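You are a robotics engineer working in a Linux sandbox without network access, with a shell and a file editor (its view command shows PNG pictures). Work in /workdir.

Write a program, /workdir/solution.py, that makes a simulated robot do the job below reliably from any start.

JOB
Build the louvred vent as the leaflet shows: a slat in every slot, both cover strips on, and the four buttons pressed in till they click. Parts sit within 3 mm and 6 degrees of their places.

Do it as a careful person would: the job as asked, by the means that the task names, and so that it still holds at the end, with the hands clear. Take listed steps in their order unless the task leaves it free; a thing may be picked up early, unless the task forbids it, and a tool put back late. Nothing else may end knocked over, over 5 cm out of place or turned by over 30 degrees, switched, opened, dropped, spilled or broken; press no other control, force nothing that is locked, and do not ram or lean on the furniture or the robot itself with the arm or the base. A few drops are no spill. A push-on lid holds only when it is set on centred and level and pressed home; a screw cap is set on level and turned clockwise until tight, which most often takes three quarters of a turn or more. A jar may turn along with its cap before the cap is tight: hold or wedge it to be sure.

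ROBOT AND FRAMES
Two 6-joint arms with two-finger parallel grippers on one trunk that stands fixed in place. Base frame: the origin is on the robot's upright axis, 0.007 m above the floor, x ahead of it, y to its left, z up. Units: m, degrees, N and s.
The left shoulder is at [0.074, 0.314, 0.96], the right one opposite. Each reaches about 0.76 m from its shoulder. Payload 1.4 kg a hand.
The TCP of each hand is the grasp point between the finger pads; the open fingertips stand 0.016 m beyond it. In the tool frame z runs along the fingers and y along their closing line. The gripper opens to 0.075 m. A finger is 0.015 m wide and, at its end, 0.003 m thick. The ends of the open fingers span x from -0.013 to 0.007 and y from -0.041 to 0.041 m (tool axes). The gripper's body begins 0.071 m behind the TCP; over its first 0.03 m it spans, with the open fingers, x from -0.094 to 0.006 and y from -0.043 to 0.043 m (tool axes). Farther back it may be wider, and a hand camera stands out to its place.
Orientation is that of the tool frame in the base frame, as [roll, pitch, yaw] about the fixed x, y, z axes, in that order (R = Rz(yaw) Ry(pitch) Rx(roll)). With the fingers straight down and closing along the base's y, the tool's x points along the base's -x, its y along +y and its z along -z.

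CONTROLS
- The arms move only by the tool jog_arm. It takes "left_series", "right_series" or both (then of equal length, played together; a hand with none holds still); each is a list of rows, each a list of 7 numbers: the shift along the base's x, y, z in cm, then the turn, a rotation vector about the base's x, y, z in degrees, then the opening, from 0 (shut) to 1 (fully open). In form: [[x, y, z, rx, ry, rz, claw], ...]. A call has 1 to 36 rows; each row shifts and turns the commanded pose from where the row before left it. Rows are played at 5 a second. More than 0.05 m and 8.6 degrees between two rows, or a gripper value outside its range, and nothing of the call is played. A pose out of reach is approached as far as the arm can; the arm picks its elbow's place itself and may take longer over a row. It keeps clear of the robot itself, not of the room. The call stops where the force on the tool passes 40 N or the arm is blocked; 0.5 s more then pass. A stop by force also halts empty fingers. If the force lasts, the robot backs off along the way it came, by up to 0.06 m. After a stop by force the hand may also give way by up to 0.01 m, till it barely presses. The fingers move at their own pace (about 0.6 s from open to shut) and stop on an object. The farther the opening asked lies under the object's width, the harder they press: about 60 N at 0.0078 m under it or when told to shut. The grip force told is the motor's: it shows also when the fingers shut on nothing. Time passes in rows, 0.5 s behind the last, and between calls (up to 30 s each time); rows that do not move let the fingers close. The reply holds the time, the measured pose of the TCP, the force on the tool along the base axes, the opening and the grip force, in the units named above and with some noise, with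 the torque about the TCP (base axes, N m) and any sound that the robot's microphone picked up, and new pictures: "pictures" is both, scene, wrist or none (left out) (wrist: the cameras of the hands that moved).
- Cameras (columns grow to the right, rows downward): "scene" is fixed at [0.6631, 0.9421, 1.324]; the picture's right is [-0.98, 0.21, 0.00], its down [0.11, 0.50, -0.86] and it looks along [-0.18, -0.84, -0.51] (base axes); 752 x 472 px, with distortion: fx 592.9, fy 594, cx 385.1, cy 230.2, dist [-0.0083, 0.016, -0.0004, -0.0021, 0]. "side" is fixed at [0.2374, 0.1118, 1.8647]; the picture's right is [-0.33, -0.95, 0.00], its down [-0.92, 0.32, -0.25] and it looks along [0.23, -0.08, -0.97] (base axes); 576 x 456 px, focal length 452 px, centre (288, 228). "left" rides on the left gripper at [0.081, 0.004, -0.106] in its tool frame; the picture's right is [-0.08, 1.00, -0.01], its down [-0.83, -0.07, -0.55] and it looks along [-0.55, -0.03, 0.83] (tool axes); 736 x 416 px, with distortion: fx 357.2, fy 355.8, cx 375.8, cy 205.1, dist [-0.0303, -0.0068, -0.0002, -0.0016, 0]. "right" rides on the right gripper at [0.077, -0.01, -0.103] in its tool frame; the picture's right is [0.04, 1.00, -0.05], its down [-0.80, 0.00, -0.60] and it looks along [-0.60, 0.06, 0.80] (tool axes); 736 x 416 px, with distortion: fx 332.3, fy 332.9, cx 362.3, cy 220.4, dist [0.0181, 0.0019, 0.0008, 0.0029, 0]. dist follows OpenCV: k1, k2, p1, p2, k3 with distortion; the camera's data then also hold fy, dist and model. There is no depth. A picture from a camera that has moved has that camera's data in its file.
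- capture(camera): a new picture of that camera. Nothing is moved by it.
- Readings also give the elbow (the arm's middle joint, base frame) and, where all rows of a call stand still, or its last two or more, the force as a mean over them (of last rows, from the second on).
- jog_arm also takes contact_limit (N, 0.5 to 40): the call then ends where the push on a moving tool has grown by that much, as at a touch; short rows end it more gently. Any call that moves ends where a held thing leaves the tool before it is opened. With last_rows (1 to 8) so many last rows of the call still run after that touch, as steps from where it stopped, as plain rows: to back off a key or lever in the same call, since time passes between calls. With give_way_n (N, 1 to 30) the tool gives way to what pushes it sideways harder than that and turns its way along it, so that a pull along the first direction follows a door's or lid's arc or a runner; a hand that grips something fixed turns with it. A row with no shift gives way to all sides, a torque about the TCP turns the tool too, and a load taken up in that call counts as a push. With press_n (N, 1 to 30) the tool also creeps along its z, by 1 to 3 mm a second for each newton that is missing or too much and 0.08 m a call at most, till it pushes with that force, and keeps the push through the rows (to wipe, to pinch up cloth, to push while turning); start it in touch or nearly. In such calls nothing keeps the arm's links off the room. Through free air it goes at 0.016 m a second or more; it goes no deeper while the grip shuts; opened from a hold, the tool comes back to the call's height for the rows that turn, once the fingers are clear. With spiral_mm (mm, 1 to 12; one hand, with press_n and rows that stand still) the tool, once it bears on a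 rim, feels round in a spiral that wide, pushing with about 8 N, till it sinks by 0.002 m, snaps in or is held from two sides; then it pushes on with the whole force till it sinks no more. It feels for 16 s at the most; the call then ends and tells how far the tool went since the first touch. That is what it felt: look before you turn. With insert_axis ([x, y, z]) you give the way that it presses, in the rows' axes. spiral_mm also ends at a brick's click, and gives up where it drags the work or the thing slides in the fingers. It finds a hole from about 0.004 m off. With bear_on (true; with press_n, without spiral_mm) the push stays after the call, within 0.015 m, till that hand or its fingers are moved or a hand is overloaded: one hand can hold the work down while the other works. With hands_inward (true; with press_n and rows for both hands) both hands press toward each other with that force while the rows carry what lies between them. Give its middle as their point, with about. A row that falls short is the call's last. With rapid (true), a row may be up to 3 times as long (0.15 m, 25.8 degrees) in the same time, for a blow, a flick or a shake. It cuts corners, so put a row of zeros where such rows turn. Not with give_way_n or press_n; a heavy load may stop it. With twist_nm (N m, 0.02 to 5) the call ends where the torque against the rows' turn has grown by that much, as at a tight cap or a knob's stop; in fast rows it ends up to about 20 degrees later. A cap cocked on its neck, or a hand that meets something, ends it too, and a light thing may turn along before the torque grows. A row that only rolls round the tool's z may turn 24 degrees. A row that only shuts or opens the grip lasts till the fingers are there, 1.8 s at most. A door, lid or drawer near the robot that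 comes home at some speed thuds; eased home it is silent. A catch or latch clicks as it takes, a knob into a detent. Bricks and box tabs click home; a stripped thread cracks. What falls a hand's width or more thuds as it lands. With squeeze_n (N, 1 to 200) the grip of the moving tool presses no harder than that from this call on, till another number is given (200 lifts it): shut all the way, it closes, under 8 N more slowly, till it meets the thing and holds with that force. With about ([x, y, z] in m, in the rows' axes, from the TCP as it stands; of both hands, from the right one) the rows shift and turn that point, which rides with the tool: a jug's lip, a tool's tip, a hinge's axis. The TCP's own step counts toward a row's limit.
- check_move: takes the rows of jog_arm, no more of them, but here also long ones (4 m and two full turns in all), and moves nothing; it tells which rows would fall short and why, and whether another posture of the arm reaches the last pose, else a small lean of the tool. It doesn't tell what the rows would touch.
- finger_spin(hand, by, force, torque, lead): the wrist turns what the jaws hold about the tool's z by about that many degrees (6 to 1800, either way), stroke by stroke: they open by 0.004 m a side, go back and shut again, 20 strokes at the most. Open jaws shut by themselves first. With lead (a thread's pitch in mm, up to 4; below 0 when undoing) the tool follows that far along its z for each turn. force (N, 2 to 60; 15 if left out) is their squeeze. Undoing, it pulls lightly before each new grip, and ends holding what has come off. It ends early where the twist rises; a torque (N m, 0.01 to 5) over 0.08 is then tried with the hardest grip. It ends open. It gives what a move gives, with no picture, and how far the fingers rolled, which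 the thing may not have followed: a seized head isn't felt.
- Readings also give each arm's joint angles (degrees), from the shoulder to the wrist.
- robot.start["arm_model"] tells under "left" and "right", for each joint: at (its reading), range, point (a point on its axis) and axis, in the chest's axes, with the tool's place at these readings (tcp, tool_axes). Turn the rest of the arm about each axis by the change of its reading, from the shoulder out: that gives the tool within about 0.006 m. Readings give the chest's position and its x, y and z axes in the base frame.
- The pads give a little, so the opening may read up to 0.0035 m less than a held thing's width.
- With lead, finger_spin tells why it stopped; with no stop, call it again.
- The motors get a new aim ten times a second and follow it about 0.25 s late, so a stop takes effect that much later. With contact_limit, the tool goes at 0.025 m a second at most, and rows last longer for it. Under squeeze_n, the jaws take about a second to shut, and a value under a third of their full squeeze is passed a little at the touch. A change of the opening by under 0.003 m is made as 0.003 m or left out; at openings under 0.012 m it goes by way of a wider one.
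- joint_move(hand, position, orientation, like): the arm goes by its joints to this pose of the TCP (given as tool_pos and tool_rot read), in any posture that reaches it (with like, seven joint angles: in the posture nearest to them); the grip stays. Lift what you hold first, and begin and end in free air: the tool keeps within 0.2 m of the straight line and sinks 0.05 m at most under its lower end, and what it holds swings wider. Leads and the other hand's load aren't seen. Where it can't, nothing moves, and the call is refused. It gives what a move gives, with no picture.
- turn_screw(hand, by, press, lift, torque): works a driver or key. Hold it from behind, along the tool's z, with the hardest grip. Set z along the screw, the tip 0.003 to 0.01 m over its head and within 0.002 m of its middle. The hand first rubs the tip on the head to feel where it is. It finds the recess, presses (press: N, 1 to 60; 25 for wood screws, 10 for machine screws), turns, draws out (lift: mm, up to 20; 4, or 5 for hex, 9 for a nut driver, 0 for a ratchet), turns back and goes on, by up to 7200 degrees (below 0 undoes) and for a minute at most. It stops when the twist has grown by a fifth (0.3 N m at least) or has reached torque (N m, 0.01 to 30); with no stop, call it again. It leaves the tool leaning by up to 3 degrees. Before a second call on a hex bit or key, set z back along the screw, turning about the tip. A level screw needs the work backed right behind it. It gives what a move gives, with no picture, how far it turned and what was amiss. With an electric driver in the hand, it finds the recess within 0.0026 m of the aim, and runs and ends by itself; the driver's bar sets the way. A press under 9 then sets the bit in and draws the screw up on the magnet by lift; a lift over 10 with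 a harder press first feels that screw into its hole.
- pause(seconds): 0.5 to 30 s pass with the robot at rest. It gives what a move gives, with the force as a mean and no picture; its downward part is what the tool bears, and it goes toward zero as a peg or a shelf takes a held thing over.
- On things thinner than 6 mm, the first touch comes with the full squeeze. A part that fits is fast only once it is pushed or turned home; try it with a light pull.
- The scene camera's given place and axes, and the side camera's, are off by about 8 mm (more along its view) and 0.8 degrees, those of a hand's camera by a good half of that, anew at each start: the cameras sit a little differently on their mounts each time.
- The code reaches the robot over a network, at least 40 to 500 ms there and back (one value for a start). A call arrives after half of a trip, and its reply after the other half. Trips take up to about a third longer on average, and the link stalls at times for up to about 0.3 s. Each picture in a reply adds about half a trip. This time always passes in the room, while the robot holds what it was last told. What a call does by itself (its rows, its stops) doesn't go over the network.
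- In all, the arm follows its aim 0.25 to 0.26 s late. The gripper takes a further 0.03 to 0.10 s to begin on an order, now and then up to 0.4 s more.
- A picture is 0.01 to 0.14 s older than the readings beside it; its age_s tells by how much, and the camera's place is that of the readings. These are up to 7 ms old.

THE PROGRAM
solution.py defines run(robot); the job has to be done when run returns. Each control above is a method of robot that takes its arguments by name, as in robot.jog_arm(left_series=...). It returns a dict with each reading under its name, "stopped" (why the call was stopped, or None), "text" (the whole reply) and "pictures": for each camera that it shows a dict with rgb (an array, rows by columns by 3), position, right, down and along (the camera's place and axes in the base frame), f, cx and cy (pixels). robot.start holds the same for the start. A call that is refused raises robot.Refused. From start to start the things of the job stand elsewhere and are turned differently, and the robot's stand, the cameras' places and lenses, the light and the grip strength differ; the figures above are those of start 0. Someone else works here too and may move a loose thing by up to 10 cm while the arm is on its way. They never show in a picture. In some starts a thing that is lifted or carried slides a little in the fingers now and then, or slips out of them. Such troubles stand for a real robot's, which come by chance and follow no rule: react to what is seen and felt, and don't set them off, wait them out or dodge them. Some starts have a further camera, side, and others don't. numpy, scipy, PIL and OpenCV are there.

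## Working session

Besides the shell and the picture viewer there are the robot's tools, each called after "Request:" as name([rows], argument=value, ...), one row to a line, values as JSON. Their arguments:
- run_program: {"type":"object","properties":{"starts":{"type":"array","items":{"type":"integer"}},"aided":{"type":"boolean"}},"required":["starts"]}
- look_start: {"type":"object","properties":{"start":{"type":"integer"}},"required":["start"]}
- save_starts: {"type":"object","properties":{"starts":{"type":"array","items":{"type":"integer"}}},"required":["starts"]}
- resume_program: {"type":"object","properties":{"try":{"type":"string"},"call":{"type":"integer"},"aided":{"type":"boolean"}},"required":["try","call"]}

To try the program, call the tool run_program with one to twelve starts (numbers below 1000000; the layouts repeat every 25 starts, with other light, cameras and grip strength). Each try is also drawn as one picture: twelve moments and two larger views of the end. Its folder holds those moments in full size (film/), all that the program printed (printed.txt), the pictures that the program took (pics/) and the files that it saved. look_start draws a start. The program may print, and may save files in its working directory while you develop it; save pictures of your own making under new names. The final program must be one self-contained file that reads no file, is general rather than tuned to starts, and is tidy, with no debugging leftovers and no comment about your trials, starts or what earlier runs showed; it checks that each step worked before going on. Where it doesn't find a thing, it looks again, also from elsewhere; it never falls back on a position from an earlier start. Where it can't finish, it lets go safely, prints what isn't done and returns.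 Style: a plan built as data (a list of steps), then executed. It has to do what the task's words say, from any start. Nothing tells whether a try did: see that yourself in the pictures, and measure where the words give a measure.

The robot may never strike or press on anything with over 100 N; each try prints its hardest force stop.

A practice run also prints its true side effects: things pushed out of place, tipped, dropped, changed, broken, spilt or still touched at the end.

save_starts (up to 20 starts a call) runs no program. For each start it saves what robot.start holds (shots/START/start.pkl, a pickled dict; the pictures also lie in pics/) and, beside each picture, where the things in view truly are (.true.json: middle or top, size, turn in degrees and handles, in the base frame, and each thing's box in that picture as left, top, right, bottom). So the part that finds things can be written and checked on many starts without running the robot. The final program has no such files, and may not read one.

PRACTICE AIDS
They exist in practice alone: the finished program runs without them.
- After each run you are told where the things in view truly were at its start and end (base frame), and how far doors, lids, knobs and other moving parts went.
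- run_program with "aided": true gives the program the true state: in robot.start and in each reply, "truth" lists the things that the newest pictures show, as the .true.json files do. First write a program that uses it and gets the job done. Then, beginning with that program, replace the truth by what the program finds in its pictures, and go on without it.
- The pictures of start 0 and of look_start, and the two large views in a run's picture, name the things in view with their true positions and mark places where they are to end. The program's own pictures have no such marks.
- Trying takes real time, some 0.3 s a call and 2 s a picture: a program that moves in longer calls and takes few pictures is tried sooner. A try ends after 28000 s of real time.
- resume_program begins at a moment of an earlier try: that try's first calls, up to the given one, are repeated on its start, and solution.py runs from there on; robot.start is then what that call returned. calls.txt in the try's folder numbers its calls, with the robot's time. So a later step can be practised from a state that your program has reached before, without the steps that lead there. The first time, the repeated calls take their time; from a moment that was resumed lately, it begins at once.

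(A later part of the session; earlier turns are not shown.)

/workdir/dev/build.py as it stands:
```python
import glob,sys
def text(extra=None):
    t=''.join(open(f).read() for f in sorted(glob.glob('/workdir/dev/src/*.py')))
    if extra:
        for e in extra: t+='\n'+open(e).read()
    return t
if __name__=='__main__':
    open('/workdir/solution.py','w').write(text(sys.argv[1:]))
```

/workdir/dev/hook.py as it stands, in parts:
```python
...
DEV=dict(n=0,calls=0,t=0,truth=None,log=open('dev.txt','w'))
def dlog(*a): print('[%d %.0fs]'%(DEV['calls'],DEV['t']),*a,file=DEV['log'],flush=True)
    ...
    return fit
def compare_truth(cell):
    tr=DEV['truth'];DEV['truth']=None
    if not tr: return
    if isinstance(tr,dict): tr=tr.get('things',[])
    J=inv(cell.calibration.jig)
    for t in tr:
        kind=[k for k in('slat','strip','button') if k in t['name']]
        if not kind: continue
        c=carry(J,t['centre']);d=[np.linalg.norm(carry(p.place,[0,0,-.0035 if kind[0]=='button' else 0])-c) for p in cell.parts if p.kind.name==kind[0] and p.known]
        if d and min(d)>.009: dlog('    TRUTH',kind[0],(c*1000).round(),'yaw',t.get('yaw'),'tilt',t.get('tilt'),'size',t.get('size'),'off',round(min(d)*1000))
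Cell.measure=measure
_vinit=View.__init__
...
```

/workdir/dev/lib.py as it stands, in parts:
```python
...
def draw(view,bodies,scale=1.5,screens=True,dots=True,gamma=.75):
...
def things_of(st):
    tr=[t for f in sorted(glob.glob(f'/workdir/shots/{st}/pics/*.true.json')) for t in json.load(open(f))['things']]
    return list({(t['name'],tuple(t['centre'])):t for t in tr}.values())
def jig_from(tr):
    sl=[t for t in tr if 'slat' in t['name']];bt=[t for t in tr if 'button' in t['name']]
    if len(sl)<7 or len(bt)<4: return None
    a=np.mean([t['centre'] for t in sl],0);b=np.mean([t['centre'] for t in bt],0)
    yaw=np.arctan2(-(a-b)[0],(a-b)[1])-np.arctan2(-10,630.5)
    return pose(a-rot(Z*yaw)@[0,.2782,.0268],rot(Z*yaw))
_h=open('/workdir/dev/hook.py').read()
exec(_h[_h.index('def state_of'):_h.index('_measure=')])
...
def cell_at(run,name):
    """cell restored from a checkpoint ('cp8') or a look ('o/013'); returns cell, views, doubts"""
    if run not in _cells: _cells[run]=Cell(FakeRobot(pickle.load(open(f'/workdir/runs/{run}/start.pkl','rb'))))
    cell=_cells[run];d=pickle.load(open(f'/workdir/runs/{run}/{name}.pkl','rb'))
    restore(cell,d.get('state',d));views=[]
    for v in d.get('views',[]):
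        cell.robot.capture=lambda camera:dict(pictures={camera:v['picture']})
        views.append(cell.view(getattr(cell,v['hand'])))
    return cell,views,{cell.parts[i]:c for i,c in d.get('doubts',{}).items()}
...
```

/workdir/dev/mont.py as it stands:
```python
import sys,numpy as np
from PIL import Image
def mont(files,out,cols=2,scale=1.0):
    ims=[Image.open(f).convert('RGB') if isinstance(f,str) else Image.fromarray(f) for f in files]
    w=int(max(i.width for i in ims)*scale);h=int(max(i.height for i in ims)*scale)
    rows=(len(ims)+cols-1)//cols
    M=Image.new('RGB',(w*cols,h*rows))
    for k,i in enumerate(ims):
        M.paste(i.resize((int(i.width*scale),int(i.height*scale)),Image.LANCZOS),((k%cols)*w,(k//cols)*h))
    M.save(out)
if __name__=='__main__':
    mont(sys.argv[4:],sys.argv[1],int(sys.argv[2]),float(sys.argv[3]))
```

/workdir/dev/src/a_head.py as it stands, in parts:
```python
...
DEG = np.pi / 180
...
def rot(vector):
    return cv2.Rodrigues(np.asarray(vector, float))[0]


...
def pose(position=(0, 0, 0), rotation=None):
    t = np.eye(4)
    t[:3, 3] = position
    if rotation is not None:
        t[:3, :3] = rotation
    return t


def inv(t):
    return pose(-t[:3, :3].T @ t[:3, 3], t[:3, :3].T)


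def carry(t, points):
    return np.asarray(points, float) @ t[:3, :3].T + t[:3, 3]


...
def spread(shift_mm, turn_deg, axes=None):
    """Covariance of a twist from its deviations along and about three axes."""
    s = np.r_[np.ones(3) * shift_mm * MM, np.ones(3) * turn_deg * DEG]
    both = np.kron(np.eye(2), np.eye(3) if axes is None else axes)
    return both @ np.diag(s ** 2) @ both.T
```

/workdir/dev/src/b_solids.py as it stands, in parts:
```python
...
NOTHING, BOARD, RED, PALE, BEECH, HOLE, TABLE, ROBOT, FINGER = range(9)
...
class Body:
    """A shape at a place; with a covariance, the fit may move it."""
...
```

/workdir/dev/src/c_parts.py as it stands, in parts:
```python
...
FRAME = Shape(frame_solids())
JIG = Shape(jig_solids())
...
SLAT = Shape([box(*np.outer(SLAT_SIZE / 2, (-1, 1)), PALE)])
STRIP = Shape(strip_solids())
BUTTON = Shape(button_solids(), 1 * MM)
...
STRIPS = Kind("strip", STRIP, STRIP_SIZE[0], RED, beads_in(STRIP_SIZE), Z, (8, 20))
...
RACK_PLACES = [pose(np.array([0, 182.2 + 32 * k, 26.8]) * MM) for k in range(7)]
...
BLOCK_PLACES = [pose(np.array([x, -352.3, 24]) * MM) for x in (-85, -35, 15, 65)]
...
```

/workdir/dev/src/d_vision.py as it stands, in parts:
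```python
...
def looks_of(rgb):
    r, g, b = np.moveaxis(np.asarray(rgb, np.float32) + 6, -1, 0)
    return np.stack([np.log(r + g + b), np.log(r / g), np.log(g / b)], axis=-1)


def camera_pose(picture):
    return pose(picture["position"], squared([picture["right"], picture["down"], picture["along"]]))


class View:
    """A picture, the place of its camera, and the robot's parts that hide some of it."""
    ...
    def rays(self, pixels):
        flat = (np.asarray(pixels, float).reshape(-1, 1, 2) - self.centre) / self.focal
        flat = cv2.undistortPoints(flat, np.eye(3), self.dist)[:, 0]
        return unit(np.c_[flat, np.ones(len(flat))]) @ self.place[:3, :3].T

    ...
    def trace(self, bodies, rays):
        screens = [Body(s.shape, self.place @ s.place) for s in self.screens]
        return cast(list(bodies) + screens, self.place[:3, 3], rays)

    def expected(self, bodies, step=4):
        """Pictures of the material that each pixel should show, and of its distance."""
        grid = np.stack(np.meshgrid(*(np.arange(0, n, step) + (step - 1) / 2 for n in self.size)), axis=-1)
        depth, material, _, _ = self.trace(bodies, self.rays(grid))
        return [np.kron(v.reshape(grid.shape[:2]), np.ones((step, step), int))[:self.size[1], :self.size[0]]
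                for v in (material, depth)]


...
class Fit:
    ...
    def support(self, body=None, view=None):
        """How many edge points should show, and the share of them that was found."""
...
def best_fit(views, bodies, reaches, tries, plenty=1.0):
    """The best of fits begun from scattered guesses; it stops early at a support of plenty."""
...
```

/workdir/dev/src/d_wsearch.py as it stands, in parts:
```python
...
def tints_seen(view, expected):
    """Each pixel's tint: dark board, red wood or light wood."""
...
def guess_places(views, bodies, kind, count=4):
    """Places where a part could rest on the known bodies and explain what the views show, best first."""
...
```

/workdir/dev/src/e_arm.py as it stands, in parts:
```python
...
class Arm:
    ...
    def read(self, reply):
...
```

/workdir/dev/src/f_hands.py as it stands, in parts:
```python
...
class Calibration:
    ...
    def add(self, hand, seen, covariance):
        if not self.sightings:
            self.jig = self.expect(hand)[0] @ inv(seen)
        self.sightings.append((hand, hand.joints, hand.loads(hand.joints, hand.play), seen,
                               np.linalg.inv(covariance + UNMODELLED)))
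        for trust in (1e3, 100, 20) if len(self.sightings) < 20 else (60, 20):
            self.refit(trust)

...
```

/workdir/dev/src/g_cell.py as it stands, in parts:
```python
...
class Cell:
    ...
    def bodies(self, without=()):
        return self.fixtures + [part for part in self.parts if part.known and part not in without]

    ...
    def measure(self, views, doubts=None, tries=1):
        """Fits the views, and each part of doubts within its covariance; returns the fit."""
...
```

```bash
cd /workdir
for s in 0 2 7 10; do echo == $s; grep -E "TROUBLE|TRUTH|jog_arm|REFUSED" runs/014_start$s/dev.txt | grep -v "TRUTH strip" | cut -c1-170 | head -12; done; echo; sed -n '/STEP 8/,$p' runs/014_start2/dev.txt | cut -c1-140 | head -70
```

```text
== 0
[7 13s]     TRUTH slat [ 15. 373.  27.] yaw 96.0 tilt 0 size [0.007, 0.149, 0.042] off 15
[7 13s]     TRUTH slat [ 15. 341.  27.] yaw 96.0 tilt 0 size [0.007, 0.149, 0.042] off 15
[7 13s]     TRUTH slat [ 15. 309.  27.] yaw 96.0 tilt 0 size [0.007, 0.149, 0.042] off 15
[7 13s]     TRUTH slat [ 15. 276.  27.] yaw 96.0 tilt 0 size [0.007, 0.149, 0.042] off 15
[7 13s]     TRUTH slat [ 14. 244.  27.] yaw 96.0 tilt 0 size [0.007, 0.149, 0.042] off 15
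[7 13s]     TRUTH slat [ 15. 213.  27.] yaw 96.0 tilt 0 size [0.007, 0.149, 0.042] off 15
[7 13s]     TRUTH slat [ 15. 181.  27.] yaw 96.0 tilt 0 size [0.007, 0.149, 0.042] off 15
[7 13s]     TRUTH button [ -71. -353.   21.] yaw 94.0 tilt 0 size [0.016, 0.016, 0.033] off 14
[7 13s]     TRUTH button [ -21. -353.   21.] yaw -25.0 tilt 0 size [0.016, 0.016, 0.033] off 14
[7 13s]     TRUTH button [  29. -353.   21.] yaw -38.0 tilt 0 size [0.016, 0.016, 0.033] off 14
[7 13s]     TRUTH button [  79. -354.   21.] yaw -54.0 tilt 0 size [0.016, 0.016, 0.033] off 14
[9 16s]     TRUTH slat [ 16. 373.  27.] yaw 96.0 tilt 0 size [0.007, 0.149, 0.042] off 16
== 2
[7 12s]     TRUTH slat [  7. 367.  29.] yaw 92.0 tilt 0 size [0.007, 0.149, 0.042] off 10
[7 12s]     TRUTH slat [  7. 335.  29.] yaw 92.0 tilt 0 size [0.007, 0.149, 0.042] off 10
[7 12s]     TRUTH slat [  7. 303.  29.] yaw 92.0 tilt 0 size [0.007, 0.149, 0.042] off 10
[7 12s]     TRUTH slat [  7. 271.  29.] yaw 92.0 tilt 0 size [0.007, 0.149, 0.042] off 10
[7 12s]     TRUTH slat [  7. 239.  30.] yaw 92.0 tilt 0 size [0.007, 0.149, 0.042] off 10
[7 12s]     TRUTH slat [  8. 207.  30.] yaw 92.0 tilt 0 size [0.007, 0.149, 0.042] off 11
[7 12s]     TRUTH slat [  7. 175.  30.] yaw 92.0 tilt 0 size [0.007, 0.149, 0.042] off 11
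[7 12s]     TRUTH button [ -77. -359.   25.] yaw -140.0 tilt 0 size [0.016, 0.016, 0.033] off 11
[7 12s]     TRUTH button [ -27. -359.   25.] yaw 148.0 tilt 0 size [0.016, 0.016, 0.033] off 12
[7 12s]     TRUTH button [  23. -359.   26.] yaw -162.0 tilt 0 size [0.016, 0.016, 0.033] off 12
[7 12s]     TRUTH button [  73. -359.   26.] yaw 104.0 tilt 0 size [0.016, 0.016, 0.033] off 12
[9 15s]     TRUTH slat [  9. 368.  29.] yaw 92.0 tilt 0 size [0.007, 0.149, 0.042] off 12
== 7
[7 14s]     TRUTH slat [ 11. 369.  27.] yaw 93.0 tilt 0 size [0.007, 0.149, 0.042] off 12
[7 14s]     TRUTH slat [  9. 337.  27.] yaw 93.0 tilt 0 size [0.007, 0.149, 0.042] off 11
[7 14s]     TRUTH slat [  9. 305.  27.] yaw 93.0 tilt 0 size [0.007, 0.149, 0.042] off 11
[7 14s]     TRUTH slat [  9. 273.  28.] yaw -86.0 tilt 0 size [0.007, 0.149, 0.042] off 10
[7 14s]     TRUTH slat [  8. 241.  28.] yaw 93.0 tilt 0 size [0.007, 0.149, 0.042] off 10
[7 14s]     TRUTH slat [  8. 208.  28.] yaw 93.0 tilt 0 size [0.007, 0.149, 0.042] off 10
[7 14s]     TRUTH slat [  8. 176.  28.] yaw -87.0 tilt 0 size [0.007, 0.149, 0.042] off 10
[9 18s]     TRUTH slat [ 11. 370.  27.] yaw 93.0 tilt 0 size [0.007, 0.149, 0.042] off 12
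[9 18s]     TRUTH slat [ 10. 338.  27.] yaw 93.0 tilt 0 size [0.007, 0.149, 0.042] off 11
[9 18s]     TRUTH slat [  9. 306.  28.] yaw 93.0 tilt 0 size [0.007, 0.149, 0.042] off 10
[9 18s]     TRUTH slat [  9. 274.  28.] yaw -86.0 tilt 0 size [0.007, 0.149, 0.042] off 10
[9 18s]     TRUTH slat [  9. 242.  28.] yaw 93.0 tilt 0 size [0.007, 0.149, 0.042] off 10
== 10
[20 41s]     TRUTH slat [  8. 371.  31.] yaw 89.0 tilt 0 size [0.007, 0.149, 0.042] off 9
[20 41s]     TRUTH slat [  7. 339.  31.] yaw 89.0 tilt 0 size [0.007, 0.149, 0.042] off 9
[22 45s]     TRUTH slat [  8. 371.  32.] yaw 89.0 tilt 0 size [0.007, 0.149, 0.042] off 10
[22 45s]     TRUTH slat [  8. 339.  32.] yaw 89.0 tilt 0 size [0.007, 0.149, 0.042] off 10
[22 45s]     TRUTH slat [  8. 307.  32.] yaw 89.0 tilt 0 size [0.007, 0.149, 0.042] off 10
[22 45s]     TRUTH slat [  7. 275.  32.] yaw 89.0 tilt 0 size [0.007, 0.149, 0.042] off 9
[22 45s]     TRUTH slat [  7. 243.  32.] yaw 89.0 tilt 0 size [0.007, 0.149, 0.042] off 9
[22 45s]     TRUTH slat [  7. 211.  32.] yaw 89.0 tilt 0 size [0.007, 0.149, 0.042] off 10
[22 45s]     TRUTH slat [  7. 179.  32.] yaw 89.0 tilt 0 size [0.007, 0.149, 0.042] off 9
[24 48s]     TRUTH slat [  9. 371.  32.] yaw 89.0 tilt 0 size [0.007, 0.149, 0.042] off 11
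[24 48s]     TRUTH slat [  9. 339.  32.] yaw 89.0 tilt 0 size [0.007, 0.149, 0.042] off 11
[24 48s]     TRUTH slat [  8. 307.  32.] yaw 89.0 tilt 0 size [0.007, 0.149, 0.042] off 10

[209 473s] STEP 8 strip 1
[212 482s]  look 39 right 1838 0.41 [ 0.53 -0.05 -0.2   0.08 -0.2  -0.01]
[212 482s]     TRUTH slat [13. 90. 31.] yaw -88.0 tilt 140 size [0.007, 0.149, 0.042] off 17
[212 482s]     TRUTH slat [14. 58. 31.] yaw -88.0 tilt 140 size [0.007, 0.149, 0.042] off 19
[212 482s]     TRUTH slat [14. 26. 31.] yaw -88.0 tilt 140 size [0.007, 0.149, 0.042] off 17
[212 482s]     TRUTH slat [14. -6. 32.] yaw -88.0 tilt 140 size [0.007, 0.149, 0.042] off 17
[212 482s]     TRUTH slat [ 13. -38.  32.] yaw -88.0 tilt 140 size [0.007, 0.149, 0.042] off 17
[212 482s]     TRUTH slat [ 13. -70.  32.] yaw -88.0 tilt 140 size [0.007, 0.149, 0.042] off 17
[212 482s]     TRUTH slat [  14. -101.   32.] yaw -88.0 tilt 140 size [0.007, 0.149, 0.042] off 19
[212 482s]     TRUTH button [ -73. -357.   28.] yaw -140.0 tilt 0 size [0.016, 0.016, 0.033] off 15
[212 482s]     TRUTH button [ -23. -358.   29.] yaw 148.0 tilt 0 size [0.016, 0.016, 0.033] off 16
[212 482s]     TRUTH button [  27. -358.   30.] yaw -162.0 tilt 0 size [0.016, 0.016, 0.033] off 16
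[212 482s]     TRUTH button [  77. -358.   31.] yaw 104.0 tilt 0 size [0.016, 0.016, 0.033] off 17
[214 486s]  look 40 right 1185 0.5 [ 0.35  0.03 -0.87  0.22  0.01 -0.07]
[214 486s]     TRUTH slat [14. 90. 32.] yaw -88.0 tilt 140 size [0.007, 0.149, 0.042] off 18
[214 486s]     TRUTH slat [14. 58. 32.] yaw -88.0 tilt 140 size [0.007, 0.149, 0.042] off 19
[214 486s]     TRUTH slat [14. 26. 32.] yaw -88.0 tilt 140 size [0.007, 0.149, 0.042] off 18
[214 486s]     TRUTH slat [14. -6. 32.] yaw -88.0 tilt 140 size [0.007, 0.149, 0.042] off 17
[214 486s]     TRUTH slat [ 14. -38.  32.] yaw -88.0 tilt 140 size [0.007, 0.149, 0.042] off 18
[214 486s]     TRUTH slat [ 13. -70.  32.] yaw -88.0 tilt 140 size [0.007, 0.149, 0.042] off 17
[214 486s]     TRUTH slat [  14. -101.   33.] yaw -88.0 tilt 140 size [0.007, 0.149, 0.042] off 20
[214 486s]     TRUTH button [ -72. -357.   29.] yaw -140.0 tilt 0 size [0.016, 0.016, 0.033] off 16
[214 486s]     TRUTH button [ -22. -358.   30.] yaw 148.0 tilt 0 size [0.016, 0.016, 0.033] off 16
[214 486s]     TRUTH button [  28. -358.   31.] yaw -162.0 tilt 0 size [0.016, 0.016, 0.033] off 17
[214 486s]     TRUTH button [  78. -357.   32.] yaw 104.0 tilt 0 size [0.016, 0.016, 0.033] off 18
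[216 492s]  look 41 right 517 0.53 [-0.26 -0.11 -0.8   0.08  0.15  0.04]
[216 492s]     TRUTH slat [13. 90. 32.] yaw -88.0 tilt 140 size [0.007, 0.149, 0.042] off 18
[216 492s]     TRUTH slat [14. 58. 32.] yaw -88.0 tilt 140 size [0.007, 0.149, 0.042] off 19
[216 492s]     TRUTH slat [14. 26. 32.] yaw -88.0 tilt 140 size [0.007, 0.149, 0.042] off 18
[216 492s]     TRUTH slat [14. -6. 32.] yaw -88.0 tilt 140 size [0.007, 0.149, 0.042] off 17
[216 492s]     TRUTH slat [ 14. -38.  32.] yaw -88.0 tilt 140 size [0.007, 0.149, 0.042] off 17
[216 492s]     TRUTH slat [ 13. -70.  32.] yaw -88.0 tilt 140 size [0.007, 0.149, 0.042] off 17
[216 492s]     TRUTH slat [  14. -101.   32.] yaw -88.0 tilt 140 size [0.007, 0.149, 0.042] off 20
[216 492s]     TRUTH button [ -73. -357.   28.] yaw -140.0 tilt 0 size [0.016, 0.016, 0.033] off 15
[216 492s]     TRUTH button [ -23. -358.   29.] yaw 148.0 tilt 0 size [0.016, 0.016, 0.033] off 16
[216 492s]     TRUTH button [  28. -357.   30.] yaw -162.0 tilt 0 size [0.016, 0.016, 0.033] off 17
[216 492s]     TRUTH button [  78. -357.   32.] yaw 104.0 tilt 0 size [0.016, 0.016, 0.033] off 17
[218 507s]  look 42 right 1710 0.53 [ 0.56 -0.1  -0.35  0.12 -0.02  0.  ]
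[218 507s]     strip [(147, 0.65)] moved [ 0.11  0.02  0.18 -0.02  0.03  0.11] sd [0.75 0.15 0.55]
[218 507s]     TRUTH slat [14. 90. 32.] yaw -88.0 tilt 140 size [0.007, 0.149, 0.042] off 18
[218 507s]     TRUTH slat [14. 58. 32.] yaw -88.0 tilt 140 size [0.007, 0.149, 0.042] off 19
[218 507s]     TRUTH slat [14. 26. 32.] yaw -88.0 tilt 140 size [0.007, 0.149, 0.042] off 18
[218 507s]     TRUTH slat [14. -6. 32.] yaw -88.0 tilt 140 size [0.007, 0.149, 0.042] off 17
[218 507s]     TRUTH slat [ 14. -38.  32.] yaw -88.0 tilt 140 size [0.007, 0.149, 0.042] off 18
[218 507s]     TRUTH slat [ 13. -70.  32.] yaw -88.0 tilt 140 size [0.007, 0.149, 0.042] off 17
[218 507s]     TRUTH slat [  14. -101.   33.] yaw -88.0 tilt 140 size [0.007, 0.149, 0.042] off 20
[218 507s]     TRUTH strip [ -14. -205.   23.] yaw 173.0 tilt 0 size [0.276, 0.03, 0.01] off 18
[218 507s]     TRUTH strip [ -22. -279.   23.] yaw -177.0 tilt 0 size [0.276, 0.03, 0.01] off 17
[218 507s]     TRUTH button [ -72. -357.   28.] yaw -140.0 tilt 0 size [0.016, 0.016, 0.033] off 15
[218 507s]     TRUTH button [ -22. -358.   29.] yaw 148.0 tilt 0 size [0.016, 0.016, 0.033] off 16
[218 507s]     TRUTH button [  28. -358.   31.] yaw -162.0 tilt 0 size [0.016, 0.016, 0.033] off 17
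[218 507s]     TRUTH button [  78. -357.   32.] yaw 104.0 tilt 0 size [0.016, 0.016, 0.033] off 18
[219 510s]  lead r take err [-0.6  0.  -1.6  0.1  0.4  0. ] F [0.2 0.8 0.3] gap 43.9
[220 512s]  lead r settle err [ 0.5 -0.3 -0.8  0.   0.1 -0. ] F [ 0.4 -0.7 -1.9] gap 43.9
[221 513s]  grip right True 29.1
[222 515s]  lead r shift err [-2.8  0.  -2.9  0.2  0.7  0. ] F [-1.5  0.8 -1.9] gap 29.1
[226 525s]  look 43 left 985 0.46 [ 0.13  0.15  0.05 -0.08 -0.18  0.03]
[226 525s]  look 43 right 1293 0.32 [-2.01  0.73 -2.55 -0.04  0.29  0.13]
[226 525s]     strip [(185, 0.32), (111, 0.54)] moved [-2.69 -0.08 -1.5  -0.04 -0.26  0.3 ] sd [0.26 0.47 0.26]
[226 525s]     TRUTH slat [14. 90. 32.] yaw -88.0 tilt 140 size [0.007, 0.149, 0.042] off 18
[226 525s]     TRUTH slat [14. 58. 32.] yaw -88.0 tilt 140 size [0.007, 0.149, 0.042] off 19
[226 525s]     TRUTH slat [14. 26. 32.] yaw -88.0 tilt 140 size [0.007, 0.149, 0.042] off 18
[226 525s]     TRUTH slat [14. -6. 32.] yaw -88.0 tilt 140 size [0.007, 0.149, 0.042] off 17
[226 525s]     TRUTH slat [ 14. -38.  32.] yaw -88.0 tilt 140 size [0.007, 0.149, 0.042] off 18
[226 525s]     TRUTH slat [ 13. -70.  33.] yaw -88.0 tilt 140 size [0.007, 0.149, 0.042] off 17
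[226 525s]     TRUTH slat [  14. -101.   33.] yaw -88.0 tilt 140 size [0.007, 0.149, 0.042] off 20
[226 525s]     TRUTH strip [ -13. -205.   23.] yaw 173.0 tilt 0 size [0.276, 0.03, 0.01] off 18
[226 525s]     TRUTH strip [91. -9. 76.] yaw -88.0 tilt 13 size [0.276, 0.03, 0.01] off 18
[226 525s]     TRUTH button [ -72. -357.   28.] yaw -140.0 tilt 0 size [0.016, 0.016, 0.033] off 16
[226 525s]     TRUTH button [ -22. -358.   30.] yaw 148.0 tilt 0 size [0.016, 0.016, 0.033] off 16
```

```bash
cd /workdir && python3 - <<'E'
p='/workdir/dev/hook.py';s=open(p).read()
a=s.index('def compare_truth');b=s.index('Cell.measure=measure')
s=s[:a]+'''def true_jig(tr):
    sl=[t for t in tr if 'slat' in t['name']];bt=[t for t in tr if 'button' in t['name']]
    if len(sl)<7 or len(bt)<4: return None
    a=np.mean([t['centre'] for t in sl],0);b=np.mean([t['centre'] for t in bt],0)
    yaw=np.arctan2(-(a-b)[0],(a-b)[1])-np.arctan2(-10,630.5)
    return pose(a-rot(Z*yaw)@[0,.2782,.0268],rot(Z*yaw))
def compare_truth(cell):
    tr=DEV['truth'];DEV['truth']=None
    if not tr: return
    if DEV.get('J') is None: DEV['J']=true_jig(cell.robot.start.get('truth') or [])
    if DEV['J'] is None and not any(p.seat is not None for p in cell.parts): DEV['J']=true_jig(tr)
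    if DEV['J'] is None: return
    J=inv(DEV['J']);told=DEV.setdefault('told',set())
    for t in tr:
        kind=[k for k in('slat','strip','button') if k in t['name']]
        if 'frame' in t['name']: c=carry(J,t['centre'])-[0,0,.0245];d=[np.linalg.norm(c)*3];kind=['frame']
        elif not kind: continue
        else: c=carry(J,t['centre']);d=[np.linalg.norm(carry(p.place,[0,0,-.0035 if kind[0]=='button' else 0])-c) for p in cell.parts if p.kind.name==kind[0] and p.known]
        key=(kind[0],*t['centre'])
        if d and min(d)>.006 and key not in told: told.add(key);dlog('    TRUTH',kind[0],(c*1000).round(),'yaw',t.get('yaw'),'tilt',t.get('tilt'),'off',round(min(d)*1000))
'''+s[b:]
open(p,'w').write(s)
E
cat > dev/log.sh <<'E'
#!/bin/bash
# log.sh run from to : part of dev.txt
sed -n "/$2/,/${3:-END}/p" /workdir/runs/$1/dev.txt | grep -v "${4:-zzzz}" | sed 's/  */ /g; s/\[ /[/g; s/ \]/]/g' | cut -c1-150
E
chmod +x dev/log.sh; for s in 0 2 7 10; do echo == $s; grep -E "TROUBLE|jog_arm|REFUSED" runs/014_start$s/dev.txt | cut -c1-170 | head -8; done; dev/log.sh 014_start2 "226 525s" END TRUTH
```

```text
== 0
[127 305s] TROUBLE Setback('the left hand has no free way')
[128 308s] TROUBLE Setback('the left hand has no free way')
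[129 310s] TROUBLE Setback('the left hand has no free way')
== 2
[231 535s] TROUBLE Setback("a pose is out of the right hand's reach")
[241 554s] TROUBLE Setback('the fingers missed the strip')
[264 598s] TROUBLE Setback('the strip did not go over its pins')
== 7
[207 556s] TROUBLE StopIteration()
== 10
[241 589s] TROUBLE Setback("a pose is out of the right hand's reach")
[251 610s] TROUBLE Setback('the fingers missed the strip')
[261 630s] TROUBLE Setback('the fingers missed the strip')
[226 525s] look 43 left 985 0.46 [0.13 0.15 0.05 -0.08 -0.18 0.03]
[226 525s] look 43 right 1293 0.32 [-2.01 0.73 -2.55 -0.04 0.29 0.13]
[226 525s] strip [(185, 0.32), (111, 0.54)] moved [-2.69 -0.08 -1.5 -0.04 -0.26 0.3] sd [0.26 0.47 0.26]
[227 529s] lead r lay_strip err [-1.7 -1.1 -3.8 -0.4 0.8 0.1] F [-1.7 -0.4 -0.4] gap 29.1
[228 530s] lead r settle err [-0. -0.6 -0.1 -0.1 0.2 -0.] F [1.3 0.8 0.3] gap 29.1
[229 533s] lead r lay_strip err [-0.1 -0.8 -0.8 -0.1 -0. -0.] F [1.6 0.3 1.2] gap 29.1
[231 535s] TROUBLE Setback("a pose is out of the right hand's reach")
[231 535s] STEP 8 strip 1
[233 537s] look 44 right 1402 0.32 [-1.58 0.22 -1.59 0.04 0.15 0.05]
[233 537s] strip [(137, 0.48)] moved [1.28 -0.16 -2.35 0.17 -0.22 0.03] sd [0.29 1.04 0.57]
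[234 540s] lead r take err [2. 3.3 -9.4 1. -0.7 0.4] F [1.2 0.3 0.7] gap 44.0
[235 542s] lead r settle err [1. 2.1 -7.8 0.6 -0.2 0.3] F [0.4 -0.6 -1.3] gap 44.0
[236 543s] lead r settle err [2.1 0.5 -5.4 0.1 -0.4 0.1] F [1.5 0.3 -0.1] gap 44.0
[237 544s] lead r settle err [2.2 0.6 -5.1 0.1 -0.5 0.1] F [3.6 0.3 0.1] gap 44.0
[238 545s] lead r settle err [2.3 -0.1 -4.1 -0.1 -0.5 -0.1] F [-1.9 0.2 -1.] gap 44.0
[240 552s] grip right False 41.8
[241 554s] lead r shift err [1. 0.5 -5.3 0. -0.4 0.2] F [7.9 2.3 -0.1] gap 41.8
[241 554s] TROUBLE Setback('the fingers missed the strip')
[241 554s] STEP 8 strip 1
[243 555s] look 45 right 1427 0.34 [-1.15 0.88 -1.25 0.05 -0.02 0.13]
[243 555s] strip [(135, 0.48)] moved [-0.86 0.77 -0.29 0.2 -0.08 -0.01] sd [0.3 1. 0.53]
[244 558s] lead r take err [3.5 0.2 -6.8 0.3 -0.8 -0.] F [-2. -0.9 1.1] gap 44.9
[245 560s] lead r settle err [1.8 -0.2 -5.7 0. -0.2 0.2] F [0.1 -0.6 -0.9] gap 44.9
[246 561s] lead r settle err [0.3 0. -6. 0. -0. 0.] F [-0.7 -0.2 -0.7] gap 44.9
[247 562s] lead r settle err [1.8 -0.1 -5.1 -0. -0.3 -0.] F [-2. -0.7 0.3] gap 44.9
[248 563s] lead r settle err [3.1 0.2 -2. 0. -0.5 -0.1] F [-1.8 0.2 0.] gap 44.9
[249 568s] grip right True 31.5
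[250 570s] lead r shift err [-6. -1. -23.2 -0.2 1.9 -0.2] F [-7.5 -1.2 -2.6] gap 29.4
[254 573s] look 46 left 993 0.36 [1.94 1.14 -0.56 -0.2 -0.35 0.12]
[254 573s] look 46 right 1302 0.24 [-0.15 -0.43 -1.47 -0.19 0.39 -0.17]
[254 573s] strip [(207, 0.42), (128, 0.46)] moved [-0.71 0.15 -5.45 -0.15 1.1 0.14] sd [0.26 0.41 0.26]
[255 576s] lead r lay_strip err [0.4 0.8 -2.4 0.1 -0.1 -0.1] F [4.8 1. 4.] gap 28.9
[256 577s] lead r settle err [-0.4 0.4 -2.9 0.1 0.1 -0.1] F [-2.7 -0.2 1.1] gap 28.9
[257 578s] lead r settle err [-0.2 0.4 -2.7 0.1 0. -0.] F [0.5 1. 1.6] gap 28.9
[258 579s] lead r settle err [-0.5 0.2 -3.1 0. 0.1 0.] F [-1.8 -1.1 0.] gap 28.9
[259 580s] lead r settle err [-0.3 0.2 -3. 0.1 0.1 -0.1] F [-1.6 -0.2 1.4] gap 28.9
[260 583s] lead r lay_strip err [0.2 0.6 4.7 0.2 -0.2 -0.1] F [-0.3 -0.2 7.7] gap 28.9
[261 587s] lead r lay_strip err [-0.5 0.9 4.7 0.2 -0.1 0.2] F [-2.4 -1.6 4.3] gap 28.7
[262 591s] lead r lay_strip err [-0.4 1.3 5. 0.4 -0. 0.3] F [0. -0.6 6.4] gap 28.7
[263 597s] lead r lay_strip err [-0. 1.5 5.8 0.5 -0.2 0.2] F [5.2 0.4 5.7] gap 28.7
[264 598s] lead r shift err [-0.6 -1.2 -9.5 -0.2 0.2 0.1] F [-0.8 -0.5 -0.7] gap 28.7
[264 598s] TROUBLE Setback('the strip did not go over its pins')
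[264 598s] END cpu 59.633979615
```

View /workdir/runs/014_start2/film.png

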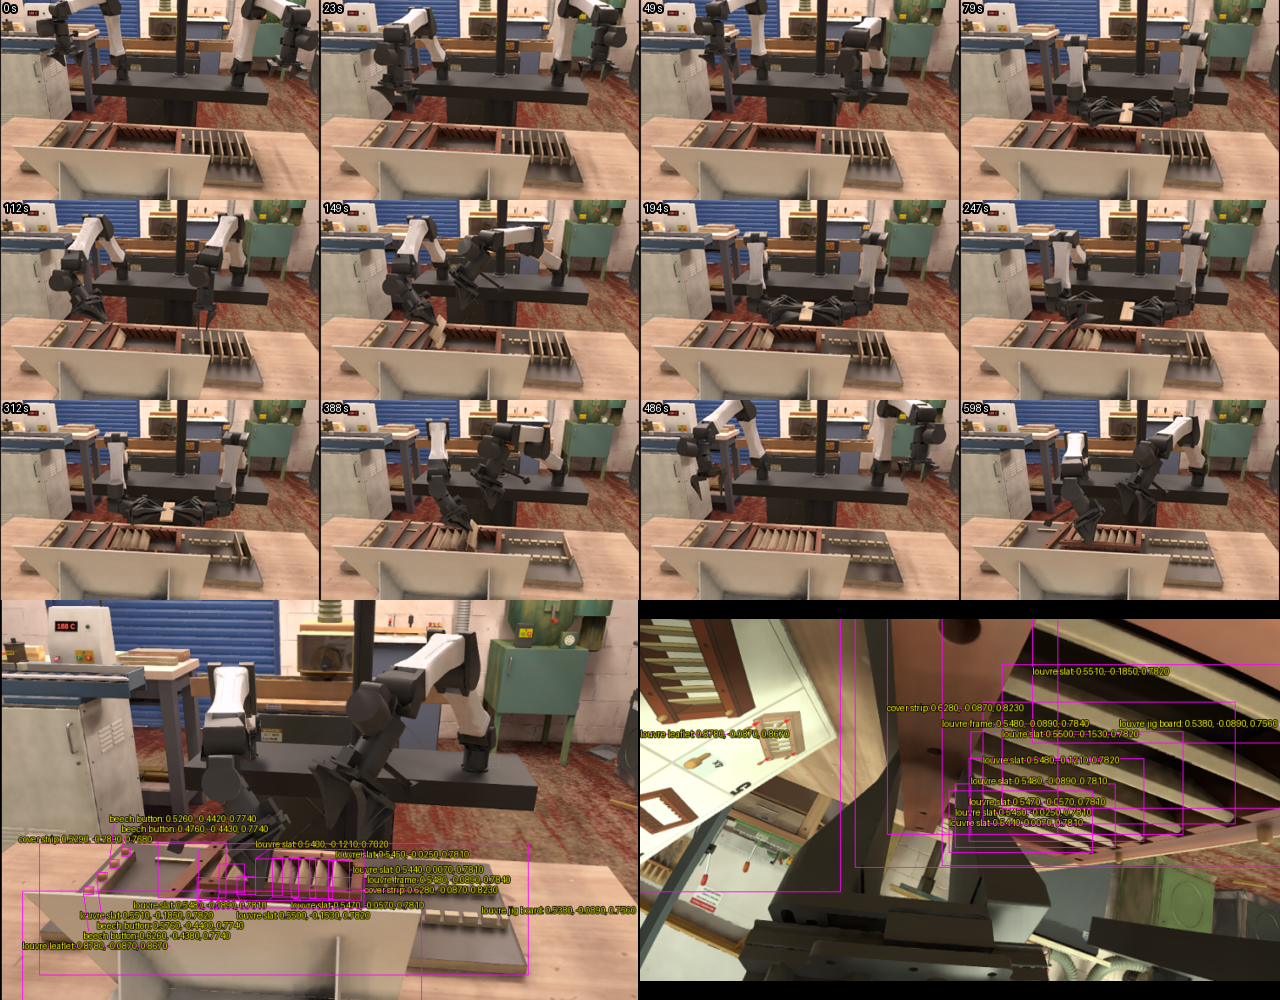

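```bash
cd /workdir
dev/log.sh 014_start7 "STEP 8" END TRUTH; dev/log.sh 014_start0 "STEP 4" END TRUTH | tail -12; cat > /tmp/t1.py <<'E'
exec(open('/workdir/dev/lib.py').read())
vs=[]
for n in (39,40,41):
    cell,v,_=cell_at('014_start7','o/%03d'%n);cell.measure(v);vs+=v
J=jig_from(things_of(7))
for t in things_of(7):
    if 'strip' in t['name']: print(carry(inv(J),t['centre'])*1000,t['yaw'])
for v in vs: v.covariance=spread(.5,.1)
st=cell.strips[0]
g=guess_places(vs,cell.bodies(),STRIPS)
for sc,p in g:
    print(round(sc,2),p[:3,3]*1000,np.degrees(np.arctan2(p[1,1],p[0,1])),p[2,:3])
    st.place,st.covariance=p,spread(6,4)
    fit=best_fit(vs,cell.bodies()+[st],(20,10,5,3),3,plenty=.6);p=st.place;print('   fit',fit.support(st),p[:3,3]*1000,np.degrees(np.arctan2(p[1,1],p[0,1])),p[2,:3])
ims=[draw(v,cell.bodies(),.9,False) for v in vs]
pal=np.zeros((9,3),'u1');pal[RED]=(200,0,0);pal[PALE]=(250,240,180);pal[BOARD]=(60,60,60)
ims.append(cv2.resize(pal[tints_seen(vs[0],vs[0].expected(cell.bodies())[0])],ims[0].shape[1::-1]))
Image.fromarray(np.vstack([np.hstack(ims[:2]),np.hstack(ims[2:])])).save('/tmp/m.png')
E
python3 /tmp/t1.py
```

```text
[200 536s] STEP 8 strip 1
[203 546s] look 39 right 1334 0.55 [0.18 -0.42 0.01 0.08 0.05 0.09]
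[205 549s] look 40 right 1069 0.53 [-0.52 -0.83 -0.79 -0.03 0.3 -0.1]
[207 556s] look 41 right 935 0.55 [0.08 -0.12 -0.15 0.09 -0.06 -0.]
[207 556s] TROUBLE StopIteration()
[207 556s] END cpu 50.066254373999996
[121 289s] lead r hand_over err [0.8 -3.5 -1.2 -0.1 -0.4 0.] F [-1.6 -0.7 -0.1] gap 59.8
[122 289s] look 24 right 1062 0.41 [0.49 1.63 -0.97 0.14 0.01 -0.06]
[122 289s] slat [(130, 0.64)] moved [0.97 1.15 1.68 0.39 1.12 0.47] sd [2.74 1.8 0.27]
[123 292s] lead r hand_over err [-0.2 0.1 -0.9 0. -0.2 0.1] F [-3.1 -1.3 0.6] gap 29.5
[124 293s] grip right True 6.1
[126 296s] lead l shift err [-2.8 -2.1 -0.9 -0. 0.1 -0.1] F [-1.1 -0.8 1.9] gap 36.0
[127 305s] TROUBLE Setback('the left hand has no free way')
[127 305s] STEP 4 slat 4
[128 308s] TROUBLE Setback('the left hand has no free way')
[128 308s] STEP 4 slat 4
[129 310s] TROUBLE Setback('the left hand has no free way')
[129 310s] END cpu 35.843267286999996
[   3.27 -201.91   12.8 ] -168.0
[  -5.96 -286.51   12.8 ] -171.0
1.12 [  -8.02 -281.75   13.05] -174.73966542191806 [-0.  0.  1.]
   fit (701, np.float64(0.3922286153204265)) [  -5.47 -286.81   13.05] -174.72113858615214 [ 0.01 -0.    1.  ]
0.75 [ -42.04 -284.58   19.72] 4.898066719817172 [ 0.65 -0.    0.76]
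   fit (627, np.float64(0.20229730251962483)) [ -41.58 -283.51   17.48] 5.116295119281318 [0.79 0.   0.61]
0.64 [  20.97 -279.46   12.9 ] -174.86787727471926 [-0.03 -0.    1.  ]
   fit (700, np.float64(0.3922253978285599)) [  -5.35 -286.82   13.01] -174.71720261518826 [ 0.01 -0.    1.  ]
0.22 [  57.1  -278.47   12.07] 5.068956864808708 [-0.    0.02  1.  ]
   fit (720, np.float64(0.31755179412871964)) [  56.43 -281.12   13.23] 5.274795211694193 [-0.01  0.    1.  ]
```

View /tmp/m.png

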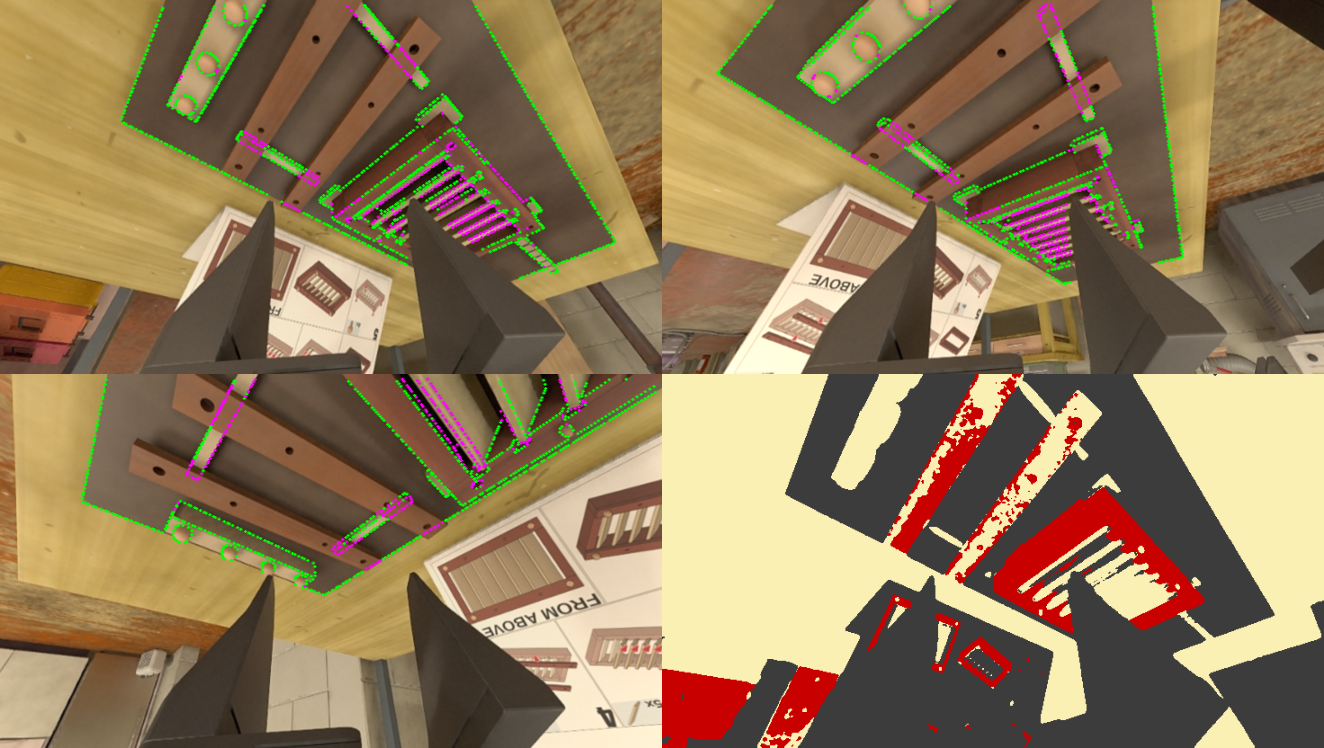

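```bash
cd /workdir && cat > /tmp/t1.py <<'E'
exec(open('/workdir/dev/lib.py').read())
out={};crops=[]
for st in range(25):
    S=pickle.load(open(f'/workdir/shots/{st}/start.pkl','rb'));tr=things_of(st);J=jig_from(tr)
    if J is None: print(st,'nojig');continue
    name='side' if 'side' in S['pictures'] else 'scene';pic=S['pictures'][name]
    v=View(pic,inv(J)@camera_pose(pic),spread(10,.8))
    strips=[Body(STRIP,inv(J)@pose(t['centre'],rot(Z*(t['yaw']-90)*DEG))) for t in tr if 'strip' in t['name']]
    bodies=[Body(FRAME),Body(JIG)]+[Body(SLAT,p) for p in RACK_PLACES]+strips+[Body(BUTTON,p) for p in BLOCK_PLACES]
    fit=best_fit([v],bodies,(24,8,4),4,.55)
    g=np.stack(np.meshgrid(np.arange(v.size[0]),np.arange(v.size[1])),-1)
    d,m,n,o=[a.reshape(g.shape[:2]+a.shape[1:]) for a in v.trace(bodies,v.rays(g))]
    L=looks_of(v.image);up=n[...,2]>.7
    def med(mask):
        e=cv2.erode(mask.astype('u1'),np.ones((3,3)))>0
        return np.median(L[e if e.sum()>15 else mask],0)
    b=med(m==BOARD)
    r=dict(board=b,frame=med((o==0)&up&(m==RED))-b,strip=med((o>=9)&(o<9+len(strips))&up)-b,slat=med((o>=2)&(o<9)&up)-b,jig=med((o==1)&(m==PALE)&up)-b,button=med((o>=9+len(strips))&up)-b,table=med((m==TABLE)&up)-b)
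    out[st]=r;print(st,name[:2],round(fit.support()[1],2),*[str(x).replace(' ',',').replace(',,',',').replace('0.','.') for x in r.values()])
for k in r: a=np.array([x[k] for x in out.values()]);print(k,np.median(a,0),np.percentile(a,5,0),np.percentile(a,95,0))
E
python3 /tmp/t1.py 2>&1 | grep -v Warn | tail -34
```

```text
0 si 0.66 [5.33,.1,.13] [,.24,.38,-.05] [,.27,.35,-.08] [,.75,-.05,.07] [,.82,-.04,.08] [.84,.03,.14] [,.73,-.01,.06]
1 si 0.65 [5.28,.26,.23] [,.23,.29,-.07] [,.16,.36,-.02] [,.85,-.1,,.08] [,.77,-.05,.09] [,.78,-.02,.16] [,.77,-.11,.16]
2 si 0.63 [5.51,.05,.21] [.36,.34,.11] [.24,.28,.11] [,.84,-.,,.01] [,.68,-.03,.08] [.8,.09,.31] [.79,.05,.07]
3 si 0.73 [5.33,.17,.13] [,.26,.24,-.04] [.19,.29,.01] [,.6,-.09,.06] [,.81,-.05,.09] [.66,.06,.15] [,.72,-.06,.34]
4 si 0.58 [5.12,.26,.16] [.24,.32,.21] [.31,.28,.12] [,.9,-.1,,.01] [,.77,-.06,.08] [.96,.,,.09] [1.02,.03,.08]
5 si 0.68 [5.22,.27,.22] [,.28,.36,-.06] [,.15,.34,-.,] [,.87,-.1,,.03] [,.72,-.06,.1,] [,.79,-.02,.11] [,.88,-.1,,.22]
6 si 0.68 [5.07,.18,.12] [.3,.35,.07] [,.25,.3,-.02] [,.82,-.07,.09] [,.65,-.04,.09] [.96,.05,.08] [,.9,-.03,.21]
7 si 0.68 [5.14,.22,.17] [.29,.26,.01] [.34,.22,.14] [,.92,-.09,.08] [,.75,-.03,.08] [.84,.07,.1,] [,.78,-.03,.4,]
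8 si 0.68 [5.3,.26,.13] [.28,.3,.09] [,.16,.24,-.03] [,.88,-.09,.01] [,.67,-.05,.09] [.78,.02,.24] [,.73,-.07,.31]
9 si 0.56 [5.53,.25,.22] [,.25,.36,-.,] [.22,.32,.17] [,.58,-.08,.07] [,.74,-.05,.08] [.58,.06,.09] [,.8,,.11,-.04]
10 si 0.54 [5.32,.25,.19] [,.4,,.35,-.09] [,.44,.32,-.06] [,.89,-.1,,.03] [,.84,-.05,.09] [.92,.03,.1,] [,.99,-.05,.01]
11 si 0.64 [5.29,.17,.29] [,.23,.33,-.12] [,.29,.41,-.07] [,.87,-.04,-.02] [,.72,-.05,.07] [.84,.05,.04] [.82,.05,.16]
12 si 0.64 [5.5,.23,.14] [,.12,.29,-.03] [.18,.25,.02] [,.6,-.07,.04] [,.73,-.05,.08] [.7,.03,.12] [.66,.09,.01]
13 si 0.6 [5.18,.17,.09] [.27,.34,.15] [.46,.2,.15] [,.73,-.06,.13] [,.81,-.03,.09] [1.07,.09,.14] [.94,.01,.03]
14 si 0.63 [5.46,.11,.13] [.27,.2,.08] [.19,.25,.14] [,.9,-.07,.03] [,.7,-.04,.1,] [.75,.03,.12] [.72,.02,.14]
15 si 0.71 [5.13,.1,.13] [,.41,.34,-.04] [,.36,.37,-.11] [,.77,-.03,.01] [,.8,-.04,.08] [.86,.11,.11] [,.8,-.02,.21]
16 si 0.7 [5.29,.2,.12] [.22,.33,.03] [.27,.25,.1,] [,.7,-.07,.05] [,.77,-.04,.1,] [.71,.01,.15] [.7,.02,.25]
17 si 0.65 [5.21,.17,.12] [,.39,.3,-.14] [,.26,.34,-.06] [,.91,-.08,.04] [,.83,-.05,.12] [.95,.02,.16] [,1.04,.06,-.08]
18 si 0.55 [5.3,.12,.33] [.33,.24,.11] [,.38,.26,-.08] [,1.11,-.05,-.08] [,.7,-.06,.07] [,.77,-.01,.07] [,.91,.02,-.16]
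19 si 0.6 [5.34,.16,.11] [.19,.21,.02] [,.38,.2,-.02] [,.74,-.07,.05] [,.74,-.03,.09] [.72,.02,.12] [.89,.01,.21]
20 si 0.63 [5.29,.19,.17] [.28,.35,.01] [.19,.27,.26] [,.98,-.08,-.02] [,.79,-.05,.09] [.86,.04,.25] [,.84,-.09,.12]
21 si 0.62 [,5.62,.21,-.02] [,.11,.19,-.01] [.35,.23,.02] [,.77,-.09,.13] [,.64,-.03,.1,] [.78,.,,.13] [.68,.04,.03]
22 si 0.51 [5.33,.09,.13] [.35,.26,.16] [,.12,.25,-.03] [,.76,-.03,.01] [,.79,-.03,.08] [.73,.06,.2,] [,.87,.04,-.01]
23 si 0.59 [5.23,.16,.21] [,.25,.41,-.03] [.15,.24,.16] [,.78,-.06,-.01] [,.79,-.05,.07] [.72,.03,.13] [,.81,.08,-.02]
24 si 0.67 [5.2,.15,.26] [,.21,.3,-.03] [,.21,.32,-.07] [,.89,-.07,-.04] [,.74,-.05,.07] [.74,.05,.08] [,.96,-.05,.24]
board [5.29 0.17 0.14] [5.12 0.09 0.09] [5.53 0.26 0.28]
frame [ 0.27  0.32 -0.  ] [ 0.13  0.21 -0.12] [0.4  0.38 0.15]
strip [ 0.25  0.28 -0.  ] [ 0.15  0.21 -0.08] [0.43 0.37 0.17]
slat [ 0.84 -0.07  0.03] [ 0.6  -0.1  -0.04] [ 0.97 -0.03  0.12]
jig [ 0.75 -0.05  0.09] [ 0.65 -0.06  0.07] [ 0.83 -0.03  0.1 ]
button [0.78 0.03 0.12] [ 0.67 -0.02  0.07] [0.96 0.09 0.25]
table [0.81 0.01 0.12] [ 0.68 -0.1  -0.07] [1.01 0.09 0.33]
```

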